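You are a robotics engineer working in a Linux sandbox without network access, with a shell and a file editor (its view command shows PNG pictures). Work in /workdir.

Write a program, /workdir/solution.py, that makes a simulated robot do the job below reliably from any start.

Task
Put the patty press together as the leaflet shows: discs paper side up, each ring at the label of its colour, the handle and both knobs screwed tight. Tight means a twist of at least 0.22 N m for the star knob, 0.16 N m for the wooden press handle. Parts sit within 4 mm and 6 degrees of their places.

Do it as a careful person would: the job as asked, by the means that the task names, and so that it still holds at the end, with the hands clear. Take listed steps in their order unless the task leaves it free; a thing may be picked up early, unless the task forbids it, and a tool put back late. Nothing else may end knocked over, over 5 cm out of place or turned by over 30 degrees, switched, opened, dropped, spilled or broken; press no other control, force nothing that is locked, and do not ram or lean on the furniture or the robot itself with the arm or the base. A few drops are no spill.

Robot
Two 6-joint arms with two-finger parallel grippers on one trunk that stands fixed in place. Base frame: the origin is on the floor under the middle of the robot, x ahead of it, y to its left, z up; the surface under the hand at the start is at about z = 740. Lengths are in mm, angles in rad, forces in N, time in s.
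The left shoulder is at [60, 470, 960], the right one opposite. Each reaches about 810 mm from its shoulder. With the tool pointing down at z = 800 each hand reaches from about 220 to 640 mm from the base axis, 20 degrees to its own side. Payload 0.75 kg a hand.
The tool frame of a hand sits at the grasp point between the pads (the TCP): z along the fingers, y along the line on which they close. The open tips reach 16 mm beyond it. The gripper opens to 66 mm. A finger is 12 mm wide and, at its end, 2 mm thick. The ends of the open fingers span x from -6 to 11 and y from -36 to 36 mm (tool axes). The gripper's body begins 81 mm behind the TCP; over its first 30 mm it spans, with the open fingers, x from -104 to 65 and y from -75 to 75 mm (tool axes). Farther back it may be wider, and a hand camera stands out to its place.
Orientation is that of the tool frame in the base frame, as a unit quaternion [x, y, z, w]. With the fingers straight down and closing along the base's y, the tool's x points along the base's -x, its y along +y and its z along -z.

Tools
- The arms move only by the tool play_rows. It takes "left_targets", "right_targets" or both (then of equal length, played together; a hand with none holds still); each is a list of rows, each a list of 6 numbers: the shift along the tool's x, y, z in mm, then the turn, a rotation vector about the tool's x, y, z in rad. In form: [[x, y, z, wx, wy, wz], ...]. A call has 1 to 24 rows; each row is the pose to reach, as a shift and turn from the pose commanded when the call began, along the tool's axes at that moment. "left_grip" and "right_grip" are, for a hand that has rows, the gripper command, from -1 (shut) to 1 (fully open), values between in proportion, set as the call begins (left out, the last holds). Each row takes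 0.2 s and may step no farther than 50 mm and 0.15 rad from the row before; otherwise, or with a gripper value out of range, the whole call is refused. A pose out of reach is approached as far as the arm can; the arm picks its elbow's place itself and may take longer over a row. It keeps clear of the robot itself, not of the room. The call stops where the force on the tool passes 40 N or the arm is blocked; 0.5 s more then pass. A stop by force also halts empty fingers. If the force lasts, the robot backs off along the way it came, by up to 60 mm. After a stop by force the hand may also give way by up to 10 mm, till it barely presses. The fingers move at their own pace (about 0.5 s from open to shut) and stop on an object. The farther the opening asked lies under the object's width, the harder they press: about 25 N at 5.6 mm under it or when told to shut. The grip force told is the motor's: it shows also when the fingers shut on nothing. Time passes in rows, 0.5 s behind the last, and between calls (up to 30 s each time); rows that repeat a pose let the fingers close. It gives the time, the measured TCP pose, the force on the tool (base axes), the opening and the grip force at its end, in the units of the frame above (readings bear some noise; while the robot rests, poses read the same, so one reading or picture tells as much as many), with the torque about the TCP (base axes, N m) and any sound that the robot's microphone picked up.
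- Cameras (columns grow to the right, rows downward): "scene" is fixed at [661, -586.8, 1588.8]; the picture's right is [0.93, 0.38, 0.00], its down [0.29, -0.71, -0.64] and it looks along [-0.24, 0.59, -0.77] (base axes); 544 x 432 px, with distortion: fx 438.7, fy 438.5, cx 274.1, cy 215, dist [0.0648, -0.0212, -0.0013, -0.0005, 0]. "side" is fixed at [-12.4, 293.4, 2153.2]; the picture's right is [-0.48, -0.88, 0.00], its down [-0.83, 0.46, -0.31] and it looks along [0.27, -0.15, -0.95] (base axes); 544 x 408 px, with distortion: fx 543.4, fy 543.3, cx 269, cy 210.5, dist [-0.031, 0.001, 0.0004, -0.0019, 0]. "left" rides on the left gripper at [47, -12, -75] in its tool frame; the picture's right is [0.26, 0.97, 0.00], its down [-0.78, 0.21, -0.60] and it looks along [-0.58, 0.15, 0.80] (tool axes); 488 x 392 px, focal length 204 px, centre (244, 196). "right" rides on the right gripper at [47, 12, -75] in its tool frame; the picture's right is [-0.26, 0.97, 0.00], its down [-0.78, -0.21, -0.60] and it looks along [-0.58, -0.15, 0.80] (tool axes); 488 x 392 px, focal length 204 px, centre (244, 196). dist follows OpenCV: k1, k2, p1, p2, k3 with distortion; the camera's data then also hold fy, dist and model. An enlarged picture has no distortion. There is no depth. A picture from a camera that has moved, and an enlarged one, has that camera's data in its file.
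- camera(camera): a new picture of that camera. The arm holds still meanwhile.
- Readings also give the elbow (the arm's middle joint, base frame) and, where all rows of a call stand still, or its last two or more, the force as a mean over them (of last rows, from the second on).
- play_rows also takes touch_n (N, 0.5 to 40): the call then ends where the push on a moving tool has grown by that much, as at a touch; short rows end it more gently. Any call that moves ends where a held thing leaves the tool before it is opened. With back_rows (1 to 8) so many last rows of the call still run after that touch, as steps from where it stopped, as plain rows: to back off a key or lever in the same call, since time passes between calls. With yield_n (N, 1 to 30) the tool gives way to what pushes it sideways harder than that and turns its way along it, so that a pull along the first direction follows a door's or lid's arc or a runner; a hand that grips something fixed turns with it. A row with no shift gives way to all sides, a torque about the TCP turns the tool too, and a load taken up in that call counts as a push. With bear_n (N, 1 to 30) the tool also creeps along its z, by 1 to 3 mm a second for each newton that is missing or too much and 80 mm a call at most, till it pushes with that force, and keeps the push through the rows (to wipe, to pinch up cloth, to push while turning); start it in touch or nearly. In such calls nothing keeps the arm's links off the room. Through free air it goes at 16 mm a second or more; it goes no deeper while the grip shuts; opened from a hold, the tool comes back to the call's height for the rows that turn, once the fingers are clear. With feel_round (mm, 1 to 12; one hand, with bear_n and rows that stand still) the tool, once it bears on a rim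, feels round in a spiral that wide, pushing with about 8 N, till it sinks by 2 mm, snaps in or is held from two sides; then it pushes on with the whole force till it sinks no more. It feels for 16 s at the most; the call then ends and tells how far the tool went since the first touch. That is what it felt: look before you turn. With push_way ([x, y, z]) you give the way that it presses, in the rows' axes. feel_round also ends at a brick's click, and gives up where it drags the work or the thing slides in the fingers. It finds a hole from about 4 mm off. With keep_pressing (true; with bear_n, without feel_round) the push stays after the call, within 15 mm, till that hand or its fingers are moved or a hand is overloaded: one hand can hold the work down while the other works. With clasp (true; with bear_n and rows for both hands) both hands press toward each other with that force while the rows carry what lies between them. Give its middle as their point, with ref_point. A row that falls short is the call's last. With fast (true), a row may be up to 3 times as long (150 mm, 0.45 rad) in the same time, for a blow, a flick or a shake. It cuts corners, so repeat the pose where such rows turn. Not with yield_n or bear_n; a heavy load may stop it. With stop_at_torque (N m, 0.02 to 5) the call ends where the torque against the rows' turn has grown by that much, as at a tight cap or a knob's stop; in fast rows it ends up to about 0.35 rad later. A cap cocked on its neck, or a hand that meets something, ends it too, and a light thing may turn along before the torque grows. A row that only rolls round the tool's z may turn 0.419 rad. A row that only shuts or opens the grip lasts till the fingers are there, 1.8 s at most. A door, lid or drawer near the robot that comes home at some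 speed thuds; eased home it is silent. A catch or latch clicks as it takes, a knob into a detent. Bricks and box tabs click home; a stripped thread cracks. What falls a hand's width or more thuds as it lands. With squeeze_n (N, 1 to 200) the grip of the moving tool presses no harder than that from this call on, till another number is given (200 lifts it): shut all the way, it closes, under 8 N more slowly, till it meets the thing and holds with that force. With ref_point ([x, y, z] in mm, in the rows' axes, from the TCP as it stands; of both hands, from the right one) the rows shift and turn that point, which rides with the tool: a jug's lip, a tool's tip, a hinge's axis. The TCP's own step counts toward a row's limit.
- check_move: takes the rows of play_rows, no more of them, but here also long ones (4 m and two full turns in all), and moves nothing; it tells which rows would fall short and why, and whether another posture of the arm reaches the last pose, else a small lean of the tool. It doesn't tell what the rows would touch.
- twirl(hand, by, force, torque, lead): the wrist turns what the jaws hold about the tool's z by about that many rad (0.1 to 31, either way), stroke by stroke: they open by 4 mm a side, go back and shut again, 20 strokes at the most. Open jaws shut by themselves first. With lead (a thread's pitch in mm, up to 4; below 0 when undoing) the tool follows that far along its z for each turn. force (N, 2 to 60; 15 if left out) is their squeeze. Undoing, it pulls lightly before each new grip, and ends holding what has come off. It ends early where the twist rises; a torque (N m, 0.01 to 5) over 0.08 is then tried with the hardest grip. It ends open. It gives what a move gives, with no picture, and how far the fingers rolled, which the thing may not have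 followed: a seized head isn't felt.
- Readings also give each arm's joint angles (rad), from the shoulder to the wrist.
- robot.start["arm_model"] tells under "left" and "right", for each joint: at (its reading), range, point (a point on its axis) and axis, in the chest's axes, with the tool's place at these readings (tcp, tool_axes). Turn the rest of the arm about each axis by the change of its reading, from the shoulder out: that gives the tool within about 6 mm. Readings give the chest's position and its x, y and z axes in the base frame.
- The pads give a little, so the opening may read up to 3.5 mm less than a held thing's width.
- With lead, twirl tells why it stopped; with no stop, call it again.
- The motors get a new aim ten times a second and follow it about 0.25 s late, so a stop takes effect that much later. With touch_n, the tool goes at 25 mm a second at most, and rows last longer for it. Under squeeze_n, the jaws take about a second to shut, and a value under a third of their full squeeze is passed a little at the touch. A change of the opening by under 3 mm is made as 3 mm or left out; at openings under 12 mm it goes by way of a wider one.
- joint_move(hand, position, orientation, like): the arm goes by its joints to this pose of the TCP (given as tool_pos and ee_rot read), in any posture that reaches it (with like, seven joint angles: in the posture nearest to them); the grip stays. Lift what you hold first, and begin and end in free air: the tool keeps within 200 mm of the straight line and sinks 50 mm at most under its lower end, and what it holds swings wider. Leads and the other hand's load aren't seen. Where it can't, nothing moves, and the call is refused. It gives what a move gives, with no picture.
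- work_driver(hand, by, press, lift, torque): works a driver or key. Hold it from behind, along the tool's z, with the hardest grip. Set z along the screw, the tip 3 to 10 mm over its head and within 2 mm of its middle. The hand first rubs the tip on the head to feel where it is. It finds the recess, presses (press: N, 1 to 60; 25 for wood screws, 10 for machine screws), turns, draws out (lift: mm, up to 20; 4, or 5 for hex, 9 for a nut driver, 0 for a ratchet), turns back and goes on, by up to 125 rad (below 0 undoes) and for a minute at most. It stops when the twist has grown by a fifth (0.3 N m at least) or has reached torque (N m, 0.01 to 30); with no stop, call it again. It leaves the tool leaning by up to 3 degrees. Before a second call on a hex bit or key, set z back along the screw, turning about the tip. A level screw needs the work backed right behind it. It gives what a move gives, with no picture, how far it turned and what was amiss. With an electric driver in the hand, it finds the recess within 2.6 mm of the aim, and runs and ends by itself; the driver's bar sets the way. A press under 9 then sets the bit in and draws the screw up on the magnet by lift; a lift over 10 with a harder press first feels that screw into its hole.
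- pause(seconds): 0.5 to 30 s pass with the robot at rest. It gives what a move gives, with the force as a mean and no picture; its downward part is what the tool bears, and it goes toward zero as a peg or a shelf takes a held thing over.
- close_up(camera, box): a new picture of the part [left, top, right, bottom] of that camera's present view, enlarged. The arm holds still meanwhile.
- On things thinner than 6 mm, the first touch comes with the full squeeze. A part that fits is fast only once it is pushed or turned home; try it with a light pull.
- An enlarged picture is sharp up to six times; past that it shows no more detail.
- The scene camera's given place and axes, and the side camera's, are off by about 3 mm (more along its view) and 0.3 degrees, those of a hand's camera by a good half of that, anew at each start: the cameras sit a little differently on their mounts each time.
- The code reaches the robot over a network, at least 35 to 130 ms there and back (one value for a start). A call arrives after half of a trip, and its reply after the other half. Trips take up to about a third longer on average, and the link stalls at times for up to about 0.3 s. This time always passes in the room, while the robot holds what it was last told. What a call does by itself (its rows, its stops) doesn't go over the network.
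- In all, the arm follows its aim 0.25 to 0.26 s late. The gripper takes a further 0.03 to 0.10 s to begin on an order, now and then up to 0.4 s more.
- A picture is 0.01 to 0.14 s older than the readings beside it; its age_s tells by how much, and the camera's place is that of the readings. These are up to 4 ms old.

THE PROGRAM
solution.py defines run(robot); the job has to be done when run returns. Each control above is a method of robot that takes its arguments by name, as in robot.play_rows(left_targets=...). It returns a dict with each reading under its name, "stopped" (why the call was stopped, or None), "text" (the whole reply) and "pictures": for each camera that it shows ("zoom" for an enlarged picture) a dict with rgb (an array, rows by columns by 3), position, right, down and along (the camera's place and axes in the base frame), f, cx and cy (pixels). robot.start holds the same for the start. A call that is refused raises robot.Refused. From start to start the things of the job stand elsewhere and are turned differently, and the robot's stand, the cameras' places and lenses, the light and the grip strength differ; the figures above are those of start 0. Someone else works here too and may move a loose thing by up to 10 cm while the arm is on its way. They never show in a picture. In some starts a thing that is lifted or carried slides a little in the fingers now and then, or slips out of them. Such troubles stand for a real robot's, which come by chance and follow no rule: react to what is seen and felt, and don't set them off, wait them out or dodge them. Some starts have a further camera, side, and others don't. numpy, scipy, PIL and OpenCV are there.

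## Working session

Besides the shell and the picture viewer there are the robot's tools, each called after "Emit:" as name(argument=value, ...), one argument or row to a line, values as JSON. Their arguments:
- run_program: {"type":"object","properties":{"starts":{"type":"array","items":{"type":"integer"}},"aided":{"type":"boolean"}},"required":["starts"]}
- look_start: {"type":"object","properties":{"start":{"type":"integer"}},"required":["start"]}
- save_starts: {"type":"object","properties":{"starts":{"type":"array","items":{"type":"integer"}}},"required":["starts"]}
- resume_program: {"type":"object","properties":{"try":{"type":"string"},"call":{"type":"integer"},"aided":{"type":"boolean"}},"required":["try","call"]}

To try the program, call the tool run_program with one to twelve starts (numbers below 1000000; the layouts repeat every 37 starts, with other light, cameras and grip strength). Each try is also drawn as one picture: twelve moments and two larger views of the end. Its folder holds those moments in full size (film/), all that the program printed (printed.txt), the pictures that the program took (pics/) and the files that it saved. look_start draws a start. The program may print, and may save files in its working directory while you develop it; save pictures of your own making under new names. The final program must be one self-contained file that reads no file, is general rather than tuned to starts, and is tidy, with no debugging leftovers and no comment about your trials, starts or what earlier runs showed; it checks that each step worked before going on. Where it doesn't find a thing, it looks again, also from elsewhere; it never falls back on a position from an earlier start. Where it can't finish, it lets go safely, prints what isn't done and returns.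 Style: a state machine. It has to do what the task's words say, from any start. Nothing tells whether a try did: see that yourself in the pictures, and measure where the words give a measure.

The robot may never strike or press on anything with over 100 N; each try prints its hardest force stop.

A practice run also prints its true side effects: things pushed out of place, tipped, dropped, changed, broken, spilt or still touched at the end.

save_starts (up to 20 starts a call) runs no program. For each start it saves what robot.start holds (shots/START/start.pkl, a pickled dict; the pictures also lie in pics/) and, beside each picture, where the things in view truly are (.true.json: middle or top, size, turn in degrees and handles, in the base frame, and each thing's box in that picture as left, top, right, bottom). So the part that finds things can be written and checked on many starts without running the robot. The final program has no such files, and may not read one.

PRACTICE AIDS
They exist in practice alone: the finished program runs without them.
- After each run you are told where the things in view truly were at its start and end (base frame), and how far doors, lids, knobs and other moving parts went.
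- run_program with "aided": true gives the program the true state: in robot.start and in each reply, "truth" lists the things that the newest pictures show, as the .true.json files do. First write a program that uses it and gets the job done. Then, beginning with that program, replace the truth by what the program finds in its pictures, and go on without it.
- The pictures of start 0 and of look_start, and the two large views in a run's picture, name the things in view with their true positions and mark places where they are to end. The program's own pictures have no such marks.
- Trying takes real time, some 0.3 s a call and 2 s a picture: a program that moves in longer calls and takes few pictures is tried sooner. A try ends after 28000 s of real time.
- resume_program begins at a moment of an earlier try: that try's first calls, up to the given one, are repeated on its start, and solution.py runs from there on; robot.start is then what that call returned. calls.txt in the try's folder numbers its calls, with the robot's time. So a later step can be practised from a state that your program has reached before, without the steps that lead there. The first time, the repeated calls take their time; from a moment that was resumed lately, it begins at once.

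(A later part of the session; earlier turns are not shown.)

Emit:
run_program(
  starts=[0,1,2,3,7,8,10,14,15,17,18,19],
  aided=true,
)

```text
start 0: the program ran to its end; ended at 2451 s after 2055 calls; force stops 0; side effects: none; picture: runs/030_start0/film.png
truly, at the start (base frame, mm): patty press base middle [478.0, -7.0, 797.0], turned -85.0 degrees; lifter disc middle [325.0, 203.0, 744.0], turned -91.0 degrees; red mould ring middle [529.0, 443.0, 753.0], turned 151.0 degrees; press follower middle [515.0, 260.0, 758.0], turned 180.0 degrees; lifter disc middle [315.0, 286.0, 744.0], turned 29.0 degrees; yellow mould ring middle [403.0, 228.0, 753.0], turned 83.0 degrees; press follower middle [648.0, 298.0, 758.0], turned -125.0 degrees; lifter disc middle [338.0, 406.0, 744.0], turned 63.0 degrees; green mould ring middle [529.0, 334.0, 753.0], turned -94.0 degrees; press follower middle [628.0, 393.0, 758.0], turned 13.0 degrees; press bar middle [329.0, 2.0, 752.0], turned -89.0 degrees; stop sleeve middle [382.0, -221.0, 763.0], turned -53.0 degrees; press spring middle [507.0, -224.0, 755.0], turned 157.0 degrees; stop sleeve middle [383.0, -112.0, 763.0], turned 24.0 degrees; press spring middle [274.0, -159.0, 755.0], turned 51.0 degrees; star knob middle [317.0, -226.0, 752.0], turned -45.0 degrees
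truly, at the end (base frame, mm): patty press base middle [478.0, -6.0, 797.0], turned -85.0 degrees; lifter disc middle [492.0, -83.0, 758.0], turned 149.0 degrees; red mould ring middle [478.0, 73.0, 767.0], turned -135.0 degrees; press follower middle [479.0, 73.0, 781.0], turned -46.0 degrees; lifter disc middle [485.0, -6.0, 758.0], turned -60.0 degrees; yellow mould ring middle [484.0, -6.0, 767.0], turned 24.0 degrees; press follower middle [491.0, -83.0, 781.0], turned -110.0 degrees; lifter disc middle [478.0, 72.0, 758.0], turned -69.0 degrees; green mould ring middle [491.0, -83.0, 767.0], turned -63.0 degrees; press follower middle [485.0, -6.0, 781.0], turned -77.0 degrees; press bar middle [486.0, -6.0, 812.0], turned -85.0 degrees; stop sleeve middle [498.0, -142.0, 777.0], turned -21.0 degrees; press spring middle [498.0, -141.0, 827.0], turned 140.0 degrees; stop sleeve middle [472.0, 131.0, 777.0], turned 26.0 degrees; press spring middle [473.0, 130.0, 827.0], turned 68.0 degrees; star knob middle [473.0, 131.0, 854.0], turned 31.0 degrees
grasp (sleeve on the red side's post): the fingers don't get down beside the sleeve
grasp (bar): the bar isn't seen where it should be
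carry (handle): the base is hidden from the camera
The press is put together.
calls 2055 cpu 113 done 17

start 1: the program ran to its end; ended at 2273 s after 1847 calls; force stops 0; side effects: none; picture: runs/030_start1/film.png
truly, at the start (base frame, mm): patty press base middle [433.0, -48.0, 797.0], turned -89.0 degrees; lifter disc middle [304.0, 190.0, 744.0], turned -111.0 degrees; red mould ring middle [603.0, 313.0, 753.0], turned -167.0 degrees; press follower middle [635.0, 199.0, 758.0], turned 55.0 degrees; lifter disc middle [295.0, 278.0, 744.0], turned -64.0 degrees; yellow mould ring middle [428.0, 179.0, 753.0], turned -92.0 degrees; press follower middle [471.0, 264.0, 758.0], turned -177.0 degrees; lifter disc middle [314.0, 358.0, 744.0], turned -96.0 degrees; green mould ring middle [390.0, 297.0, 753.0], turned -85.0 degrees; press follower middle [504.0, 187.0, 758.0], turned 179.0 degrees; press bar middle [290.0, -50.0, 752.0], turned -90.0 degrees; stop sleeve middle [399.0, -288.0, 763.0], turned -157.0 degrees; press spring middle [661.0, -403.0, 755.0], turned -9.0 degrees; stop sleeve middle [457.0, -285.0, 763.0], turned -16.0 degrees; press spring middle [344.0, -95.0, 755.0], turned -146.0 degrees; star knob middle [321.0, -296.0, 752.0], turned -75.0 degrees
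truly, at the end (base frame, mm): patty press base middle [432.0, -47.0, 797.0], turned -88.0 degrees; lifter disc middle [437.0, 31.0, 758.0], turned 159.0 degrees; red mould ring middle [436.0, 31.0, 767.0], turned -91.0 degrees; press follower middle [442.0, -125.0, 781.0], turned 87.0 degrees; lifter disc middle [439.0, -48.0, 758.0], turned 26.0 degrees; yellow mould ring middle [439.0, -48.0, 767.0], turned -46.0 degrees; press follower middle [436.0, 32.0, 781.0], turned 18.0 degrees; lifter disc middle [442.0, -125.0, 758.0], turned -21.0 degrees; green mould ring middle [441.0, -125.0, 767.0], turned -114.0 degrees; press follower middle [439.0, -49.0, 781.0], turned -76.0 degrees; press bar middle [439.0, -48.0, 812.0], turned -88.0 degrees; stop sleeve middle [436.0, 90.0, 777.0], turned -66.0 degrees; press spring middle [445.0, -183.0, 827.0], turned -115.0 degrees; stop sleeve middle [445.0, -184.0, 777.0], turned 0.0 degrees; press spring middle [435.0, 90.0, 827.0], turned -146.0 degrees; star knob middle [436.0, 90.0, 854.0], turned -43.0 degrees
The press is put together.
calls 1847 cpu 97 done 17

start 2: the program ran to its end; ended at 2889 s after 2403 calls; force stops 0; side effects: none; picture: runs/030_start2/film.png
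truly, at the start (base frame, mm): patty press base middle [509.0, -43.0, 797.0], turned -94.0 degrees; lifter disc middle [269.0, 218.0, 744.0], turned -54.0 degrees; red mould ring middle [446.0, 358.0, 753.0], turned -102.0 degrees; press follower middle [581.0, 201.0, 758.0], turned 179.0 degrees; lifter disc middle [369.0, 211.0, 744.0], turned -86.0 degrees; yellow mould ring middle [445.0, 175.0, 753.0], turned -90.0 degrees; press follower middle [681.0, 214.0, 758.0], turned -85.0 degrees; lifter disc middle [346.0, 339.0, 744.0], turned -106.0 degrees; green mould ring middle [462.0, 254.0, 753.0], turned -83.0 degrees; press follower middle [541.0, 319.0, 758.0], turned -80.0 degrees; press bar middle [331.0, 2.0, 752.0], turned -90.0 degrees; stop sleeve middle [341.0, -203.0, 763.0], turned -101.0 degrees; press spring middle [447.0, -451.0, 755.0], turned -82.0 degrees; stop sleeve middle [419.0, -276.0, 763.0], turned -175.0 degrees; press spring middle [469.0, -254.0, 755.0], turned -177.0 degrees; star knob middle [409.0, -206.0, 752.0], turned -99.0 degrees
truly, at the end (base frame, mm): patty press base middle [508.0, -43.0, 797.0], turned -94.0 degrees; lifter disc middle [522.0, 34.0, 758.0], turned -174.0 degrees; red mould ring middle [521.0, 35.0, 767.0], turned 77.0 degrees; press follower middle [516.0, -44.0, 781.0], turned -137.0 degrees; lifter disc middle [516.0, -43.0, 758.0], turned -161.0 degrees; yellow mould ring middle [516.0, -43.0, 767.0], turned -179.0 degrees; press follower middle [510.0, -122.0, 781.0], turned -130.0 degrees; lifter disc middle [510.0, -122.0, 758.0], turned 147.0 degrees; green mould ring middle [510.0, -122.0, 767.0], turned 143.0 degrees; press follower middle [522.0, 36.0, 781.0], turned 40.0 degrees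; press bar middle [516.0, -45.0, 812.0], turned -94.0 degrees; stop sleeve middle [526.0, 93.0, 777.0], turned -116.0 degrees; press spring middle [526.0, 92.0, 827.0], turned 7.0 degrees; stop sleeve middle [506.0, -180.0, 777.0], turned -146.0 degrees; press spring middle [507.0, -180.0, 827.0], turned -146.0 degrees; star knob middle [506.0, -181.0, 854.0], turned -75.0 degrees
The press is put together.
calls 2403 cpu 136 done 17

start 3: the program ran to its end; ended at 2670 s after 2442 calls; force stops 0; side effects: none; picture: runs/030_start3/film.png
truly, at the start (base frame, mm): patty press base middle [550.0, 35.0, 797.0], turned -98.0 degrees; lifter disc middle [449.0, 282.0, 744.0], turned -86.0 degrees; red mould ring middle [620.0, 463.0, 753.0], turned 90.0 degrees; press follower middle [785.0, 324.0, 758.0], turned -176.0 degrees; lifter disc middle [427.0, 373.0, 744.0], turned -95.0 degrees; yellow mould ring middle [569.0, 267.0, 753.0], turned -68.0 degrees; press follower middle [633.0, 378.0, 758.0], turned 45.0 degrees; lifter disc middle [426.0, 458.0, 744.0], turned 66.0 degrees; green mould ring middle [541.0, 365.0, 753.0], turned -115.0 degrees; press follower middle [720.0, 415.0, 758.0], turned -35.0 degrees; press bar middle [440.0, 50.0, 752.0], turned -90.0 degrees; stop sleeve middle [560.0, -276.0, 763.0], turned 68.0 degrees; press spring middle [387.0, -112.0, 755.0], turned -100.0 degrees; stop sleeve middle [614.0, -249.0, 763.0], turned -176.0 degrees; press spring middle [669.0, -255.0, 755.0], turned -149.0 degrees; star knob middle [436.0, -156.0, 752.0], turned -99.0 degrees
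truly, at the end (base frame, mm): patty press base middle [548.0, 36.0, 797.0], turned -98.0 degrees; lifter disc middle [556.0, 36.0, 758.0], turned -40.0 degrees; red mould ring middle [567.0, 112.0, 767.0], turned 135.0 degrees; press follower middle [545.0, -42.0, 781.0], turned -176.0 degrees; lifter disc middle [545.0, -41.0, 758.0], turned 117.0 degrees; yellow mould ring middle [557.0, 35.0, 767.0], turned -85.0 degrees; press follower middle [567.0, 111.0, 781.0], turned 136.0 degrees; lifter disc middle [566.0, 112.0, 758.0], turned -128.0 degrees; green mould ring middle [545.0, -42.0, 767.0], turned -84.0 degrees; press follower middle [557.0, 35.0, 781.0], turned -20.0 degrees; press bar middle [556.0, 36.0, 812.0], turned -98.0 degrees; stop sleeve middle [575.0, 171.0, 777.0], turned 113.0 degrees; press spring middle [574.0, 170.0, 827.0], turned -68.0 degrees; stop sleeve middle [538.0, -100.0, 777.0], turned -133.0 degrees; press spring middle [538.0, -100.0, 827.0], turned -148.0 degrees; star knob middle [575.0, 171.0, 854.0], turned -110.0 degrees
The press is put together.
calls 2442 cpu 116 done 17

start 7: the program ran to its end; ended at 2238 s after 1934 calls; force stops 0; side effects: none; picture: runs/030_start7/film.png
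truly, at the start (base frame, mm): patty press base middle [445.0, -11.0, 797.0], turned -90.0 degrees; lifter disc middle [373.0, 199.0, 744.0], turned 79.0 degrees; red mould ring middle [531.0, 353.0, 753.0], turned -113.0 degrees; press follower middle [538.0, 237.0, 758.0], turned -81.0 degrees; lifter disc middle [322.0, 296.0, 744.0], turned -169.0 degrees; yellow mould ring middle [451.0, 221.0, 753.0], turned -100.0 degrees; press follower middle [679.0, 302.0, 758.0], turned 154.0 degrees; lifter disc middle [365.0, 381.0, 744.0], turned 117.0 degrees; green mould ring middle [445.0, 322.0, 753.0], turned -87.0 degrees; press follower middle [708.0, 397.0, 758.0], turned 140.0 degrees; press bar middle [300.0, 32.0, 752.0], turned -94.0 degrees; stop sleeve middle [559.0, 57.0, 763.0], turned -105.0 degrees; press spring middle [421.0, -332.0, 755.0], turned -106.0 degrees; stop sleeve middle [291.0, -319.0, 763.0], turned -177.0 degrees; press spring middle [542.0, -393.0, 755.0], turned 163.0 degrees; star knob middle [365.0, -265.0, 752.0], turned -77.0 degrees
truly, at the end (base frame, mm): patty press base middle [444.0, -10.0, 797.0], turned -89.0 degrees; lifter disc middle [451.0, 67.0, 758.0], turned 109.0 degrees; red mould ring middle [452.0, 67.0, 767.0], turned -22.0 degrees; press follower middle [452.0, 68.0, 781.0], turned -125.0 degrees; lifter disc middle [451.0, -10.0, 758.0], turned 102.0 degrees; yellow mould ring middle [451.0, -10.0, 767.0], turned -70.0 degrees; press follower middle [453.0, -89.0, 781.0], turned 154.0 degrees; lifter disc middle [453.0, -89.0, 758.0], turned 176.0 degrees; green mould ring middle [453.0, -89.0, 767.0], turned 34.0 degrees; press follower middle [451.0, -10.0, 781.0], turned 140.0 degrees; press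 bar middle [451.0, -11.0, 812.0], turned -89.0 degrees; stop sleeve middle [450.0, 127.0, 777.0], turned -118.0 degrees; press spring middle [450.0, 126.0, 827.0], turned -46.0 degrees; stop sleeve middle [453.0, -147.0, 777.0], turned -145.0 degrees; press spring middle [453.0, -148.0, 827.0], turned -167.0 degrees; star knob middle [454.0, -147.0, 854.0], turned -14.0 degrees
The press is put together.
calls 1934 cpu 100 done 17

start 8: the program ran to its end; ended at 2586 s after 2146 calls; force stops 0; side effects: none; picture: runs/030_start8/film.png
truly, at the start (base frame, mm): patty press base middle [456.0, -97.0, 797.0], turned 80.0 degrees; lifter disc middle [403.0, 131.0, 744.0], turned -64.0 degrees; red mould ring middle [396.0, 309.0, 753.0], turned 138.0 degrees; press follower middle [688.0, 338.0, 758.0], turned 97.0 degrees; lifter disc middle [361.0, 213.0, 744.0], turned -90.0 degrees; yellow mould ring middle [488.0, 128.0, 753.0], turned -78.0 degrees; press follower middle [528.0, 237.0, 758.0], turned -96.0 degrees; lifter disc middle [288.0, 303.0, 744.0], turned 105.0 degrees; green mould ring middle [445.0, 215.0, 753.0], turned -90.0 degrees; press follower middle [639.0, 253.0, 758.0], turned -152.0 degrees; press bar middle [311.0, -74.0, 752.0], turned -95.0 degrees; stop sleeve middle [636.0, -357.0, 763.0], turned 138.0 degrees; press spring middle [399.0, -507.0, 755.0], turned 56.0 degrees; stop sleeve middle [476.0, -405.0, 763.0], turned 35.0 degrees; press spring middle [294.0, -288.0, 755.0], turned -116.0 degrees; star knob middle [364.0, -363.0, 752.0], turned 180.0 degrees
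truly, at the end (base frame, mm): patty press base middle [456.0, -96.0, 797.0], turned 80.0 degrees; lifter disc middle [434.0, -172.0, 758.0], turned -168.0 degrees; red mould ring middle [433.0, -173.0, 767.0], turned 79.0 degrees; press follower middle [462.0, -16.0, 781.0], turned 67.0 degrees; lifter disc middle [448.0, -96.0, 758.0], turned 165.0 degrees; yellow mould ring middle [448.0, -95.0, 767.0], turned -49.0 degrees; press follower middle [434.0, -173.0, 781.0], turned 128.0 degrees; lifter disc middle [462.0, -18.0, 758.0], turned 0.0 degrees; green mould ring middle [462.0, -17.0, 767.0], turned -29.0 degrees; press follower middle [447.0, -95.0, 781.0], turned -152.0 degrees; press bar middle [449.0, -95.0, 812.0], turned -100.0 degrees; stop sleeve middle [472.0, 40.0, 777.0], turned 138.0 degrees; press spring middle [425.0, -229.0, 827.0], turned 42.0 degrees; stop sleeve middle [425.0, -230.0, 777.0], turned 64.0 degrees; press spring middle [472.0, 41.0, 827.0], turned 17.0 degrees; star knob middle [424.0, -230.0, 854.0], turned -135.0 degrees
grasp (red ring): the red ring isn't seen where it should be
grasp (bar): the fingers haven't got the bar
carry (knob on the green side's post): the base is hidden from the camera
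The press is put together.
calls 2146 cpu 158 done 17

start 10: the program ran to its end; ended at 2805 s after 2303 calls; force stops 0; side effects: none; picture: runs/030_start10/film.png
truly, at the start (base frame, mm): patty press base middle [498.0, -53.0, 797.0], turned -90.0 degrees; lifter disc middle [377.0, 167.0, 744.0], turned -66.0 degrees; red mould ring middle [641.0, 325.0, 753.0], turned -177.0 degrees; press follower middle [574.0, 177.0, 758.0], turned -9.0 degrees; lifter disc middle [403.0, 254.0, 744.0], turned -120.0 degrees; yellow mould ring middle [492.0, 184.0, 753.0], turned -75.0 degrees; press follower middle [567.0, 293.0, 758.0], turned 174.0 degrees; lifter disc middle [444.0, 352.0, 744.0], turned 100.0 degrees; green mould ring middle [495.0, 265.0, 753.0], turned -90.0 degrees; press follower middle [756.0, 272.0, 758.0], turned -99.0 degrees; press bar middle [396.0, -54.0, 752.0], turned -88.0 degrees; stop sleeve middle [598.0, 24.0, 763.0], turned 125.0 degrees; press spring middle [588.0, -242.0, 755.0], turned -146.0 degrees; stop sleeve middle [463.0, -267.0, 763.0], turned 59.0 degrees; press spring middle [604.0, -302.0, 755.0], turned -86.0 degrees; star knob middle [399.0, -268.0, 752.0], turned 67.0 degrees
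truly, at the end (base frame, mm): patty press base middle [498.0, -54.0, 797.0], turned -90.0 degrees; lifter disc middle [505.0, 25.0, 758.0], turned -99.0 degrees; red mould ring middle [505.0, 26.0, 767.0], turned -103.0 degrees; press follower middle [506.0, -55.0, 781.0], turned 20.0 degrees; lifter disc middle [506.0, -132.0, 758.0], turned 106.0 degrees; yellow mould ring middle [506.0, -55.0, 767.0], turned -60.0 degrees; press follower middle [505.0, 26.0, 781.0], turned -82.0 degrees; lifter disc middle [505.0, -54.0, 758.0], turned 160.0 degrees; green mould ring middle [506.0, -132.0, 767.0], turned 136.0 degrees; press follower middle [507.0, -131.0, 781.0], turned -113.0 degrees; press bar middle [505.0, -54.0, 812.0], turned -90.0 degrees; stop sleeve middle [505.0, 84.0, 777.0], turned 52.0 degrees; press spring middle [506.0, -190.0, 827.0], turned 171.0 degrees; stop sleeve middle [505.0, -190.0, 777.0], turned 104.0 degrees; press spring middle [506.0, 83.0, 827.0], turned -3.0 degrees; star knob middle [506.0, -191.0, 854.0], turned 45.0 degrees
The press is put together.
calls 2303 cpu 144 done 17

start 14: the program ran to its end; ended at 2934 s after 2672 calls; force stops 0; side effects: none; picture: runs/030_start14/film.png
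truly, at the start (base frame, mm): patty press base middle [526.0, -11.0, 797.0], turned -90.0 degrees; lifter disc middle [372.0, 208.0, 744.0], turned -138.0 degrees; red mould ring middle [593.0, 406.0, 753.0], turned -76.0 degrees; press follower middle [587.0, 228.0, 758.0], turned -91.0 degrees; lifter disc middle [393.0, 326.0, 744.0], turned 94.0 degrees; yellow mould ring middle [465.0, 206.0, 753.0], turned -76.0 degrees; press follower middle [680.0, 329.0, 758.0], turned -98.0 degrees; lifter disc middle [362.0, 420.0, 744.0], turned 175.0 degrees; green mould ring middle [491.0, 315.0, 753.0], turned -102.0 degrees; press follower middle [591.0, 307.0, 758.0], turned 81.0 degrees; press bar middle [368.0, -8.0, 752.0], turned -83.0 degrees; stop sleeve middle [583.0, -252.0, 763.0], turned 41.0 degrees; press spring middle [627.0, -290.0, 755.0], turned 83.0 degrees; stop sleeve middle [488.0, -387.0, 763.0], turned -35.0 degrees; press spring middle [522.0, -281.0, 755.0], turned -92.0 degrees; star knob middle [375.0, -209.0, 752.0], turned 43.0 degrees
truly, at the end (base frame, mm): patty press base middle [525.0, -11.0, 797.0], turned -90.0 degrees; lifter disc middle [533.0, -11.0, 758.0], turned 103.0 degrees; red mould ring middle [533.0, 68.0, 767.0], turned -120.0 degrees; press follower middle [532.0, -10.0, 781.0], turned -31.0 degrees; lifter disc middle [533.0, -89.0, 758.0], turned 3.0 degrees; yellow mould ring middle [533.0, -10.0, 767.0], turned -166.0 degrees; press follower middle [534.0, -90.0, 781.0], turned 112.0 degrees; lifter disc middle [533.0, 67.0, 758.0], turned 11.0 degrees; green mould ring middle [533.0, -90.0, 767.0], turned -132.0 degrees; press follower middle [532.0, 69.0, 781.0], turned -174.0 degrees; press bar middle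 [532.0, -11.0, 812.0], turned -90.0 degrees; stop sleeve middle [533.0, 125.0, 777.0], turned 41.0 degrees; press spring middle [534.0, -148.0, 827.0], turned 98.0 degrees; stop sleeve middle [533.0, -149.0, 777.0], turned -20.0 degrees; press spring middle [533.0, 126.0, 827.0], turned -1.0 degrees; star knob middle [534.0, -148.0, 854.0], turned 89.0 degrees
carry (handle): the base is hidden from the camera
The press is put together.
calls 2672 cpu 140 done 17

start 15: the program ran to its end; ended at 2686 s after 2239 calls; force stops 0; side effects: none; picture: runs/030_start15/film.png
truly, at the start (base frame, mm): patty press base middle [479.0, -221.0, 797.0], turned -76.0 degrees; lifter disc middle [372.0, 145.0, 744.0], turned -96.0 degrees; red mould ring middle [446.0, 302.0, 753.0], turned -140.0 degrees; press follower middle [413.0, 63.0, 758.0], turned 77.0 degrees; lifter disc middle [355.0, 215.0, 744.0], turned -90.0 degrees; yellow mould ring middle [500.0, 68.0, 753.0], turned -79.0 degrees; press follower middle [608.0, 316.0, 758.0], turned 105.0 degrees; lifter disc middle [285.0, 239.0, 744.0], turned 165.0 degrees; green mould ring middle [445.0, 215.0, 753.0], turned -90.0 degrees; press follower middle [552.0, 213.0, 758.0], turned -50.0 degrees; press bar middle [327.0, -56.0, 752.0], turned -86.0 degrees; stop sleeve middle [546.0, -487.0, 763.0], turned 109.0 degrees; press spring middle [452.0, -501.0, 755.0], turned -88.0 degrees; stop sleeve middle [497.0, -437.0, 763.0], turned 153.0 degrees; press spring middle [384.0, -457.0, 755.0], turned 161.0 degrees; star knob middle [355.0, -325.0, 752.0], turned 118.0 degrees
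truly, at the end (base frame, mm): patty press base middle [479.0, -221.0, 797.0], turned -76.0 degrees; lifter disc middle [467.0, -144.0, 758.0], turned -52.0 degrees; red mould ring middle [466.0, -144.0, 767.0], turned -21.0 degrees; press follower middle [467.0, -144.0, 781.0], turned -178.0 degrees; lifter disc middle [486.0, -219.0, 758.0], turned 180.0 degrees; yellow mould ring middle [485.0, -219.0, 767.0], turned -34.0 degrees; press follower middle [486.0, -218.0, 781.0], turned 1.0 degrees; lifter disc middle [505.0, -295.0, 758.0], turned 166.0 degrees; green mould ring middle [505.0, -295.0, 767.0], turned -119.0 degrees; press follower middle [505.0, -295.0, 781.0], turned 145.0 degrees; press bar middle [487.0, -218.0, 812.0], turned -76.0 degrees; stop sleeve middle [453.0, -86.0, 777.0], turned -176.0 degrees; press spring middle [454.0, -85.0, 827.0], turned 4.0 degrees; stop sleeve middle [521.0, -351.0, 777.0], turned -161.0 degrees; press spring middle [520.0, -352.0, 827.0], turned 161.0 degrees; star knob middle [453.0, -86.0, 854.0], turned 31.0 degrees
grasp (yellow ring): the fingers don't get down beside the yellow ring
The press is put together.
calls 2239 cpu 145 done 17

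start 17: the program ran to its end; ended at 2732 s after 2468 calls; force stops 0; side effects: none; picture: runs/030_start17/film.png
truly, at the start (base frame, mm): patty press base middle [502.0, -7.0, 797.0], turned -99.0 degrees; lifter disc middle [368.0, 188.0, 744.0], turned -89.0 degrees; red mould ring middle [432.0, 396.0, 753.0], turned 103.0 degrees; press follower middle [557.0, 318.0, 758.0], turned -62.0 degrees; lifter disc middle [301.0, 288.0, 744.0], turned -175.0 degrees; yellow mould ring middle [490.0, 227.0, 753.0], turned -82.0 degrees; press follower middle [282.0, 200.0, 758.0], turned 5.0 degrees; lifter disc middle [326.0, 439.0, 744.0], turned -138.0 degrees; green mould ring middle [476.0, 307.0, 753.0], turned -91.0 degrees; press follower middle [389.0, 300.0, 758.0], turned -94.0 degrees; press bar middle [381.0, -55.0, 752.0], turned 96.0 degrees; stop sleeve middle [326.0, -376.0, 763.0], turned -13.0 degrees; press spring middle [469.0, -334.0, 755.0], turned -172.0 degrees; stop sleeve middle [389.0, -386.0, 763.0], turned 120.0 degrees; press spring middle [314.0, -40.0, 755.0], turned 66.0 degrees; star knob middle [310.0, -284.0, 752.0], turned -63.0 degrees
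truly, at the end (base frame, mm): patty press base middle [501.0, -7.0, 797.0], turned -100.0 degrees; lifter disc middle [522.0, 68.0, 758.0], turned 136.0 degrees; red mould ring middle [522.0, 67.0, 767.0], turned -104.0 degrees; press follower middle [496.0, -85.0, 781.0], turned 77.0 degrees; yellow mould ring middle [508.0, -8.0, 767.0], turned -70.0 degrees; press follower middle [522.0, 67.0, 781.0], turned -131.0 degrees; green mould ring middle [496.0, -85.0, 767.0], turned 88.0 degrees; press follower middle [509.0, -9.0, 781.0], turned 101.0 degrees; press bar middle [508.0, -9.0, 812.0], turned 80.0 degrees; stop sleeve middle [485.0, -143.0, 777.0], turned 22.0 degrees; press spring middle [486.0, -143.0, 827.0], turned 163.0 degrees; stop sleeve middle [531.0, 127.0, 777.0], turned 152.0 degrees; press spring middle [531.0, 126.0, 827.0], turned 80.0 degrees; star knob middle [532.0, 127.0, 854.0], turned -30.0 degrees; star knob middle [486.0, -143.0, 854.0], turned -12.0 degrees; wooden press handle middle [508.0, -9.0, 836.0], turned -174.0 degrees
grasp (follower at the green label): the follower isn't made out in the fingers
The press is put together.
calls 2468 cpu 124 done 17

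start 18: the program ran to its end; ended at 3105 s after 2622 calls; force stops 0; side effects: none; picture: runs/030_start18/film.png
truly, at the start (base frame, mm): patty press base middle [535.0, -11.0, 797.0], turned -88.0 degrees; lifter disc middle [391.0, 217.0, 744.0], turned 26.0 degrees; red mould ring middle [490.0, 402.0, 753.0], turned -90.0 degrees; press follower middle [600.0, 332.0, 758.0], turned -33.0 degrees; lifter disc middle [397.0, 300.0, 744.0], turned -68.0 degrees; yellow mould ring middle [508.0, 210.0, 753.0], turned -79.0 degrees; press follower middle [333.0, 389.0, 758.0], turned 7.0 degrees; lifter disc middle [417.0, 408.0, 744.0], turned -87.0 degrees; green mould ring middle [509.0, 306.0, 753.0], turned 8.0 degrees; press follower middle [756.0, 366.0, 758.0], turned -71.0 degrees; press bar middle [390.0, 0.0, 752.0], turned -90.0 degrees; stop sleeve middle [553.0, -298.0, 763.0], turned -134.0 degrees; press spring middle [442.0, -122.0, 755.0], turned 76.0 degrees; stop sleeve middle [445.0, -166.0, 763.0], turned 62.0 degrees; press spring middle [436.0, -347.0, 755.0], turned -100.0 degrees; star knob middle [415.0, -277.0, 752.0], turned -58.0 degrees
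truly, at the end (base frame, mm): patty press base middle [535.0, -11.0, 797.0], turned -88.0 degrees; lifter disc middle [542.0, -11.0, 758.0], turned -79.0 degrees; red mould ring middle [539.0, 68.0, 767.0], turned 91.0 degrees; press follower middle [542.0, -12.0, 781.0], turned 26.0 degrees; lifter disc middle [546.0, -89.0, 758.0], turned -37.0 degrees; yellow mould ring middle [542.0, -12.0, 767.0], turned -139.0 degrees; press follower middle [539.0, 69.0, 781.0], turned -157.0 degrees; lifter disc middle [540.0, 67.0, 758.0], turned 108.0 degrees; green mould ring middle [545.0, -89.0, 767.0], turned -7.0 degrees; press follower middle [545.0, -88.0, 781.0], turned -87.0 degrees; press bar middle [543.0, -11.0, 812.0], turned -88.0 degrees; stop sleeve middle [538.0, 126.0, 777.0], turned -73.0 degrees; press spring middle [539.0, 125.0, 827.0], turned 83.0 degrees; stop sleeve middle [547.0, -147.0, 777.0], turned 48.0 degrees; press spring middle [548.0, -148.0, 827.0], turned -40.0 degrees; star knob middle [547.0, -148.0, 854.0], turned 31.0 degrees
The press is put together.
calls 2622 cpu 138 done 17

start 19: the program ran to its end; ended at 596 s after 424 calls; force stops 0; side effects: none; picture: runs/030_start19/film.png
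truly, at the start (base frame, mm): patty press base middle [450.0, -95.0, 797.0], turned -97.0 degrees; lifter disc middle [301.0, 159.0, 744.0], turned 37.0 degrees; red mould ring middle [531.0, 281.0, 753.0], turned 168.0 degrees; press follower middle [518.0, 123.0, 758.0], turned -13.0 degrees; lifter disc middle [322.0, 244.0, 744.0], turned -94.0 degrees; yellow mould ring middle [400.0, 161.0, 753.0], turned -99.0 degrees; press follower middle [626.0, 213.0, 758.0], turned -4.0 degrees; lifter disc middle [405.0, 351.0, 744.0], turned 113.0 degrees; green mould ring middle [449.0, 269.0, 753.0], turned -96.0 degrees; press follower middle [659.0, 344.0, 758.0], turned 69.0 degrees; press bar middle [340.0, -50.0, 752.0], turned -90.0 degrees; stop sleeve middle [295.0, -268.0, 763.0], turned 148.0 degrees; press spring middle [582.0, -325.0, 755.0], turned 122.0 degrees; stop sleeve middle [309.0, -338.0, 763.0], turned -37.0 degrees; press spring middle [557.0, -231.0, 755.0], turned -9.0 degrees; star knob middle [449.0, -366.0, 752.0], turned -17.0 degrees
truly, at the end (base frame, mm): patty press base middle [450.0, -95.0, 797.0], turned -97.0 degrees; lifter disc middle [468.0, -18.0, 758.0], turned 36.0 degrees; red mould ring middle [531.0, 281.0, 753.0], turned 168.0 degrees; press follower middle [518.0, 123.0, 758.0], turned -13.0 degrees; lifter disc middle [303.0, -8.0, 755.0], turned -107.0 degrees; yellow mould ring middle [400.0, 161.0, 753.0], turned -99.0 degrees; press follower middle [626.0, 213.0, 758.0], turned -4.0 degrees; lifter disc middle [457.0, -96.0, 758.0], turned -172.0 degrees; green mould ring middle [449.0, 269.0, 753.0], turned -96.0 degrees; press follower middle [659.0, 344.0, 758.0], turned 69.0 degrees; press bar middle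 [284.0, -34.0, 752.0], turned -88.0 degrees; stop sleeve middle [295.0, -268.0, 763.0], turned 148.0 degrees; press spring middle [582.0, -325.0, 755.0], turned 122.0 degrees; stop sleeve middle [309.0, -338.0, 763.0], turned -37.0 degrees; press spring middle [557.0, -231.0, 755.0], turned -9.0 degrees; star knob middle [449.0, -366.0, 752.0], turned -17.0 degrees
grasp (disc at the green label): the disc isn't seen where it should be
Not done: disc at the green label, red ring, yellow ring, green ring, follower at the red label, follower at the yellow label, follower at the green label, sleeve on the red side's post, sleeve on the green side's post, bar, handle, spring on the red side's post, spring on the green side's post, knob on the red side's post, knob on the green side's post
calls 424 cpu 117 done 2
```

```bash
cd /workdir && cp -r src tmp/src_030 && awk '/verify disc/{c++} c>=2' runs/030_start19/notes.txt | cut -c1-170 | head -90
```

```text
[212] verify disc at the  t=233 cpu=25 real=278
   fit51 track_base base sup 0.99 n 239 [ 1.   0.1  0.1  0.1 -0.1  0.2]
      base err [5.2 5.9 0. ] tilt 0 
   fit52 locate disc sup 0.94 n 173 [-0.1 -0.1 -0.1 -0.3 -0.5  0. ]
      at [463.  -90.1 753.9] [ 0.1 -0.1 -0.1] err [6.  6.  0.4] tilt 0
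[214] choose disc at the  t=233 cpu=25 real=279
   plan disc left 0 0.0 0.0 [323.5 248.4 744.5] [304.  -2. 740.]
[214] approach disc at the  t=233 cpu=27 real=280
   fit53 track_base base sup 0.91 n 182 [-0.8  0.6 -0.1 -0.1 -0.1  0.1]
[219] grasp disc at the  t=242 cpu=28 real=287
      come_down_to 5 calls [-0.6  2.1 -1.5  0.5 -0.   0.3]
   fit54 locate disc sup 0.98 n 173 [-0.7  0.1 -0.6  0.   0.1 -0. ]
      at [323.9 246.6 739.9] [-319.7 -174.3  -14.1] err [1.9 2.6 0.4] tilt 0
      lower 4 calls [ 0.7 -0.8  0.8 -0.2  0.2 -0.1] [-320.4 -175.1   -9.3] 1.6 0.8 0.8 1.1 
   fit55 see_held disc sup 0.97 n 146 [-0.   0.   0.3 -0.1  0.1  0. ]
      held [ 1.6  0.  17. ] w 49.0 err [2.1 2.9 0.3] tilt 0
[236] carry disc at the  t=257 cpu=28 real=300
   fit56 see_held disc sup 0.99 n 149 [-0.   0.1  0.1 -0.1 -0.1 -0. ]
      held [ 1.6  0.  17.1] w 49.0 err [ 3.9  2.6 -0.6] tilt 0
   fit57 track_base base sup 0.92 n 271 [-0.5 -0.8  0.1 -0.1 -0.   0.1]
[240] set_down disc at the  t=262 cpu=30 real=308
      come_down_to 6 calls [ 0.2  0.2 -0.2  0.  -0.1 -0.2]
   fit58 see_held disc sup 0.96 n 143 [ 0.   0.  -0.   0.1  0.   0. ]
      held [ 1.6  0.  17. ] w 49.0 err [4.7 3.8 0.7] tilt 0
      lower 7 calls [ -0.5   1.7 -12.6   0.4  -0.   -0.2] [ -68.9 -166.5   -2.4] 0.9 0.6 0.3 1.1 1.8 
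[262] choose disc at the  t=281 cpu=30 real=330
   plan disc right 16 0.1 0.5 [304.   -2.5 744.5] None
[262] approach disc at the  t=281 cpu=30 real=331
   fit59 track_base base sup 0.88 n 123 [ 0.9 -0.5  0.5 -0.5 -0.1  0.5]
[270] grasp disc at the  t=300 cpu=32 real=346
      come_down_to 5 calls [-0.4 -0.7 -1.4  0.1  0.1 -0.2]
   fit60 locate disc sup 0.25 n 46 [ 2.5  0.1  1.3  0.2 -0.1 -0.3]
   fit61 locate disc sup 0.32 n 58 [ 7.2  3.5  1.2  0.1 -0.1 -1. ]
   TROUBLE the disc isn't seen where it should be
[277] recover disc at the  t=306 cpu=32 real=350
   fit62 track_base base sup 0.94 n 135 [-0.2 -0.3  0.1 -0.2  0.   0.2]
[287] choose disc at the  t=314 cpu=34 real=357
[287] search disc at the  t=314 cpu=34 real=357
   fit63 track_base base sup 0.88 n 329 [-0.3 -0.4 -0.   0.  -0.   0. ]
   fit64 track_base base sup 0.96 n 257 [ 0.3  0.3  0.2 -0.1  0.   0.1]
   fit65 track_base base sup 0.00 n 0 [0. 0. 0. 0. 0. 0.]
   fit66 track_base base sup 0.00 n 0 [0. 0. 0. 0. 0. 0.]
   fit67 track_base base sup 1.00 n 15 [ 1.2  1.3 -1.6  0.2 -0.2 -0. ]
   fit68 track_base base sup 1.00 n 247 [ 0.7  0.5 -0.8  0.  -0.1 -0.2]
   fit69 confirmed spring sup 0.20 n 39 [  -0.6    0.4   -0.9    7.8 -127.7   -0.4]
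   fit70 confirmed spring sup 0.20 n 46 [  -0.6    0.9   -4.9    7.6 -102.1    1.2]
   fit71 confirmed spring sup 0.21 n 48 [   6.6    1.6   -0.3    8.3 -102.     1.6]
   fit72 confirmed spring sup 0.20 n 48 [   1.8    1.1   -3.     7.7 -102.1    2.1]
   fit73 track_base base sup 1.00 n 216 [ 0.2  1.2 -0.1  0.1 -0.1 -0.3]
   fit74 track_base base sup 1.00 n 90 [ 0.6 -0.3  0.4  0.1  0.2 -0.1]
   fit75 track_base base sup 0.00 n 0 [0. 0. 0. 0. 0. 0.]
   fit76 track_base base sup 0.00 n 0 [0. 0. 0. 0. 0. 0.]
   fit77 track_base base sup 0.00 n 0 [0. 0. 0. 0. 0. 0.]
   fit78 track_base base sup 0.00 n 0 [0. 0. 0. 0. 0. 0.]
   fit79 track_base base sup 0.92 n 356 [-0.7 -0.7  0.2 -0.1  0.  -0.3]
   fit80 track_base base sup 0.92 n 259 [ 0.5 -0.7 -0.1  0.  -0.  -0.2]
   fit81 confirmed spring sup 0.60 n 163 [ 8.   1.8  1.3  0.2  1.1 76.4]
   fit82 track_base base sup 0.00 n 0 [0. 0. 0. 0. 0. 0.]
   fit83 track_base base sup 0.00 n 0 [0. 0. 0. 0. 0. 0.]
   fit84 track_base base sup 0.00 n 0 [0. 0. 0. 0. 0. 0.]
[356] choose disc at the  t=454 cpu=75 real=503
[356] search disc at the  t=454 cpu=75 real=503
   fit85 track_base base sup 0.00 n 0 [0. 0. 0. 0. 0. 0.]
   fit86 track_base base sup 0.00 n 0 [0. 0. 0. 0. 0. 0.]
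   fit87 track_base base sup 0.93 n 56 [ 1.1  1.  -1.6  0.1  0.1  0.3]
   fit88 track_base base sup 0.97 n 148 [ 0.1 -0.4  0.1 -0.1 -0.1 -0.1]
   fit89 track_base base sup 0.92 n 333 [-0.5  0.   1.1  0.1 -0.1  0. ]
   fit90 confirmed bar sup 0.84 n 277 [ 0.  -0.2 -0.2 -0.1  0.2  0. ]
   fit91 confirmed spring sup 0.38 n 92 [  0.4   1.7  -1.2 -64.    1.2   3.9]
   fit92 confirmed spring sup 0.40 n 93 [  0.3   1.8  -0.7 -89.6   1.    5.3]
   fit93 confirmed spring sup 0.43 n 100 [  0.9  -3.5   1.3 -38.4   0.3   3.8]
   fit94 track_base base sup 0.84 n 265 [-0.  -0.5 -0.1 -0.1  0.1 -0.1]
   fit95 confirmed bar sup 0.94 n 262 [ 0.2 -0.2 -0.3  0.1 -1.7  0. ]
   fit96 track_base base sup 0.94 n 93 [-0.4 -0.5 -0.5 -0.1  0.   0. ]
   fit97 track_base base sup 0.00 n 0 [0. 0. 0. 0. 0. 0.]
   fit98 track_base base sup 0.00 n 0 [0. 0. 0. 0. 0. 0.]
   fit99 track_base base sup 1.00 n 73 [ 0.4  1.   0.2  0.2  0.1 -0. ]
   fit100 track_base base sup 1.00 n 187 [ 0.1  0.7  0.9  0.2  0.1 -0. ]
   fit101 track_base base sup 0.00 n 0 [0. 0. 0. 0. 0. 0.]
   fit102 track_base base sup 0.00 n 0 [0. 0. 0. 0. 0. 0.]
   fit103 track_base base sup 0.00 n 0 [0. 0. 0. 0. 0. 0.]
   fit104 track_base base sup 0.00 n 0 [0. 0. 0. 0. 0. 0.]
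   fit105 track_base base sup 0.87 n 430 [ 0.2  0.6  1.  -0.1 -0.  -0. ]
   fit106 confirmed spring sup 0.29 n 55 [ -0.7  -2.1   0.2 153.1 -10.1  -3.2]
   fit107 confirmed bar sup 0.89 n 58 [ 0.1 -1.4  0.3 -0.7 -0.3  0. ]
   fit108 confirmed spring sup 0.23 n 48 [ -0.9   3.3  -1.  153.  -10.8  -2.9]
   fit109 confirmed bar sup 0.84 n 74 [ 0.1 -1.4 -0.2 -0.5 -0.3  0.1]
   fit110 confirmed spring sup 0.21 n 48 [ -1.1   3.3  -2.5 153.1 -10.3  -3. ]
   fit111 confirmed spring sup 0.29 n 71 [   0.5   -4.8    3.9 -114.3   13.8    1.2]
   fit112 confirmed spring sup 0.27 n 70 [  5.1  -0.3  -2.8 -34.6 -16.8  -0.9]
```

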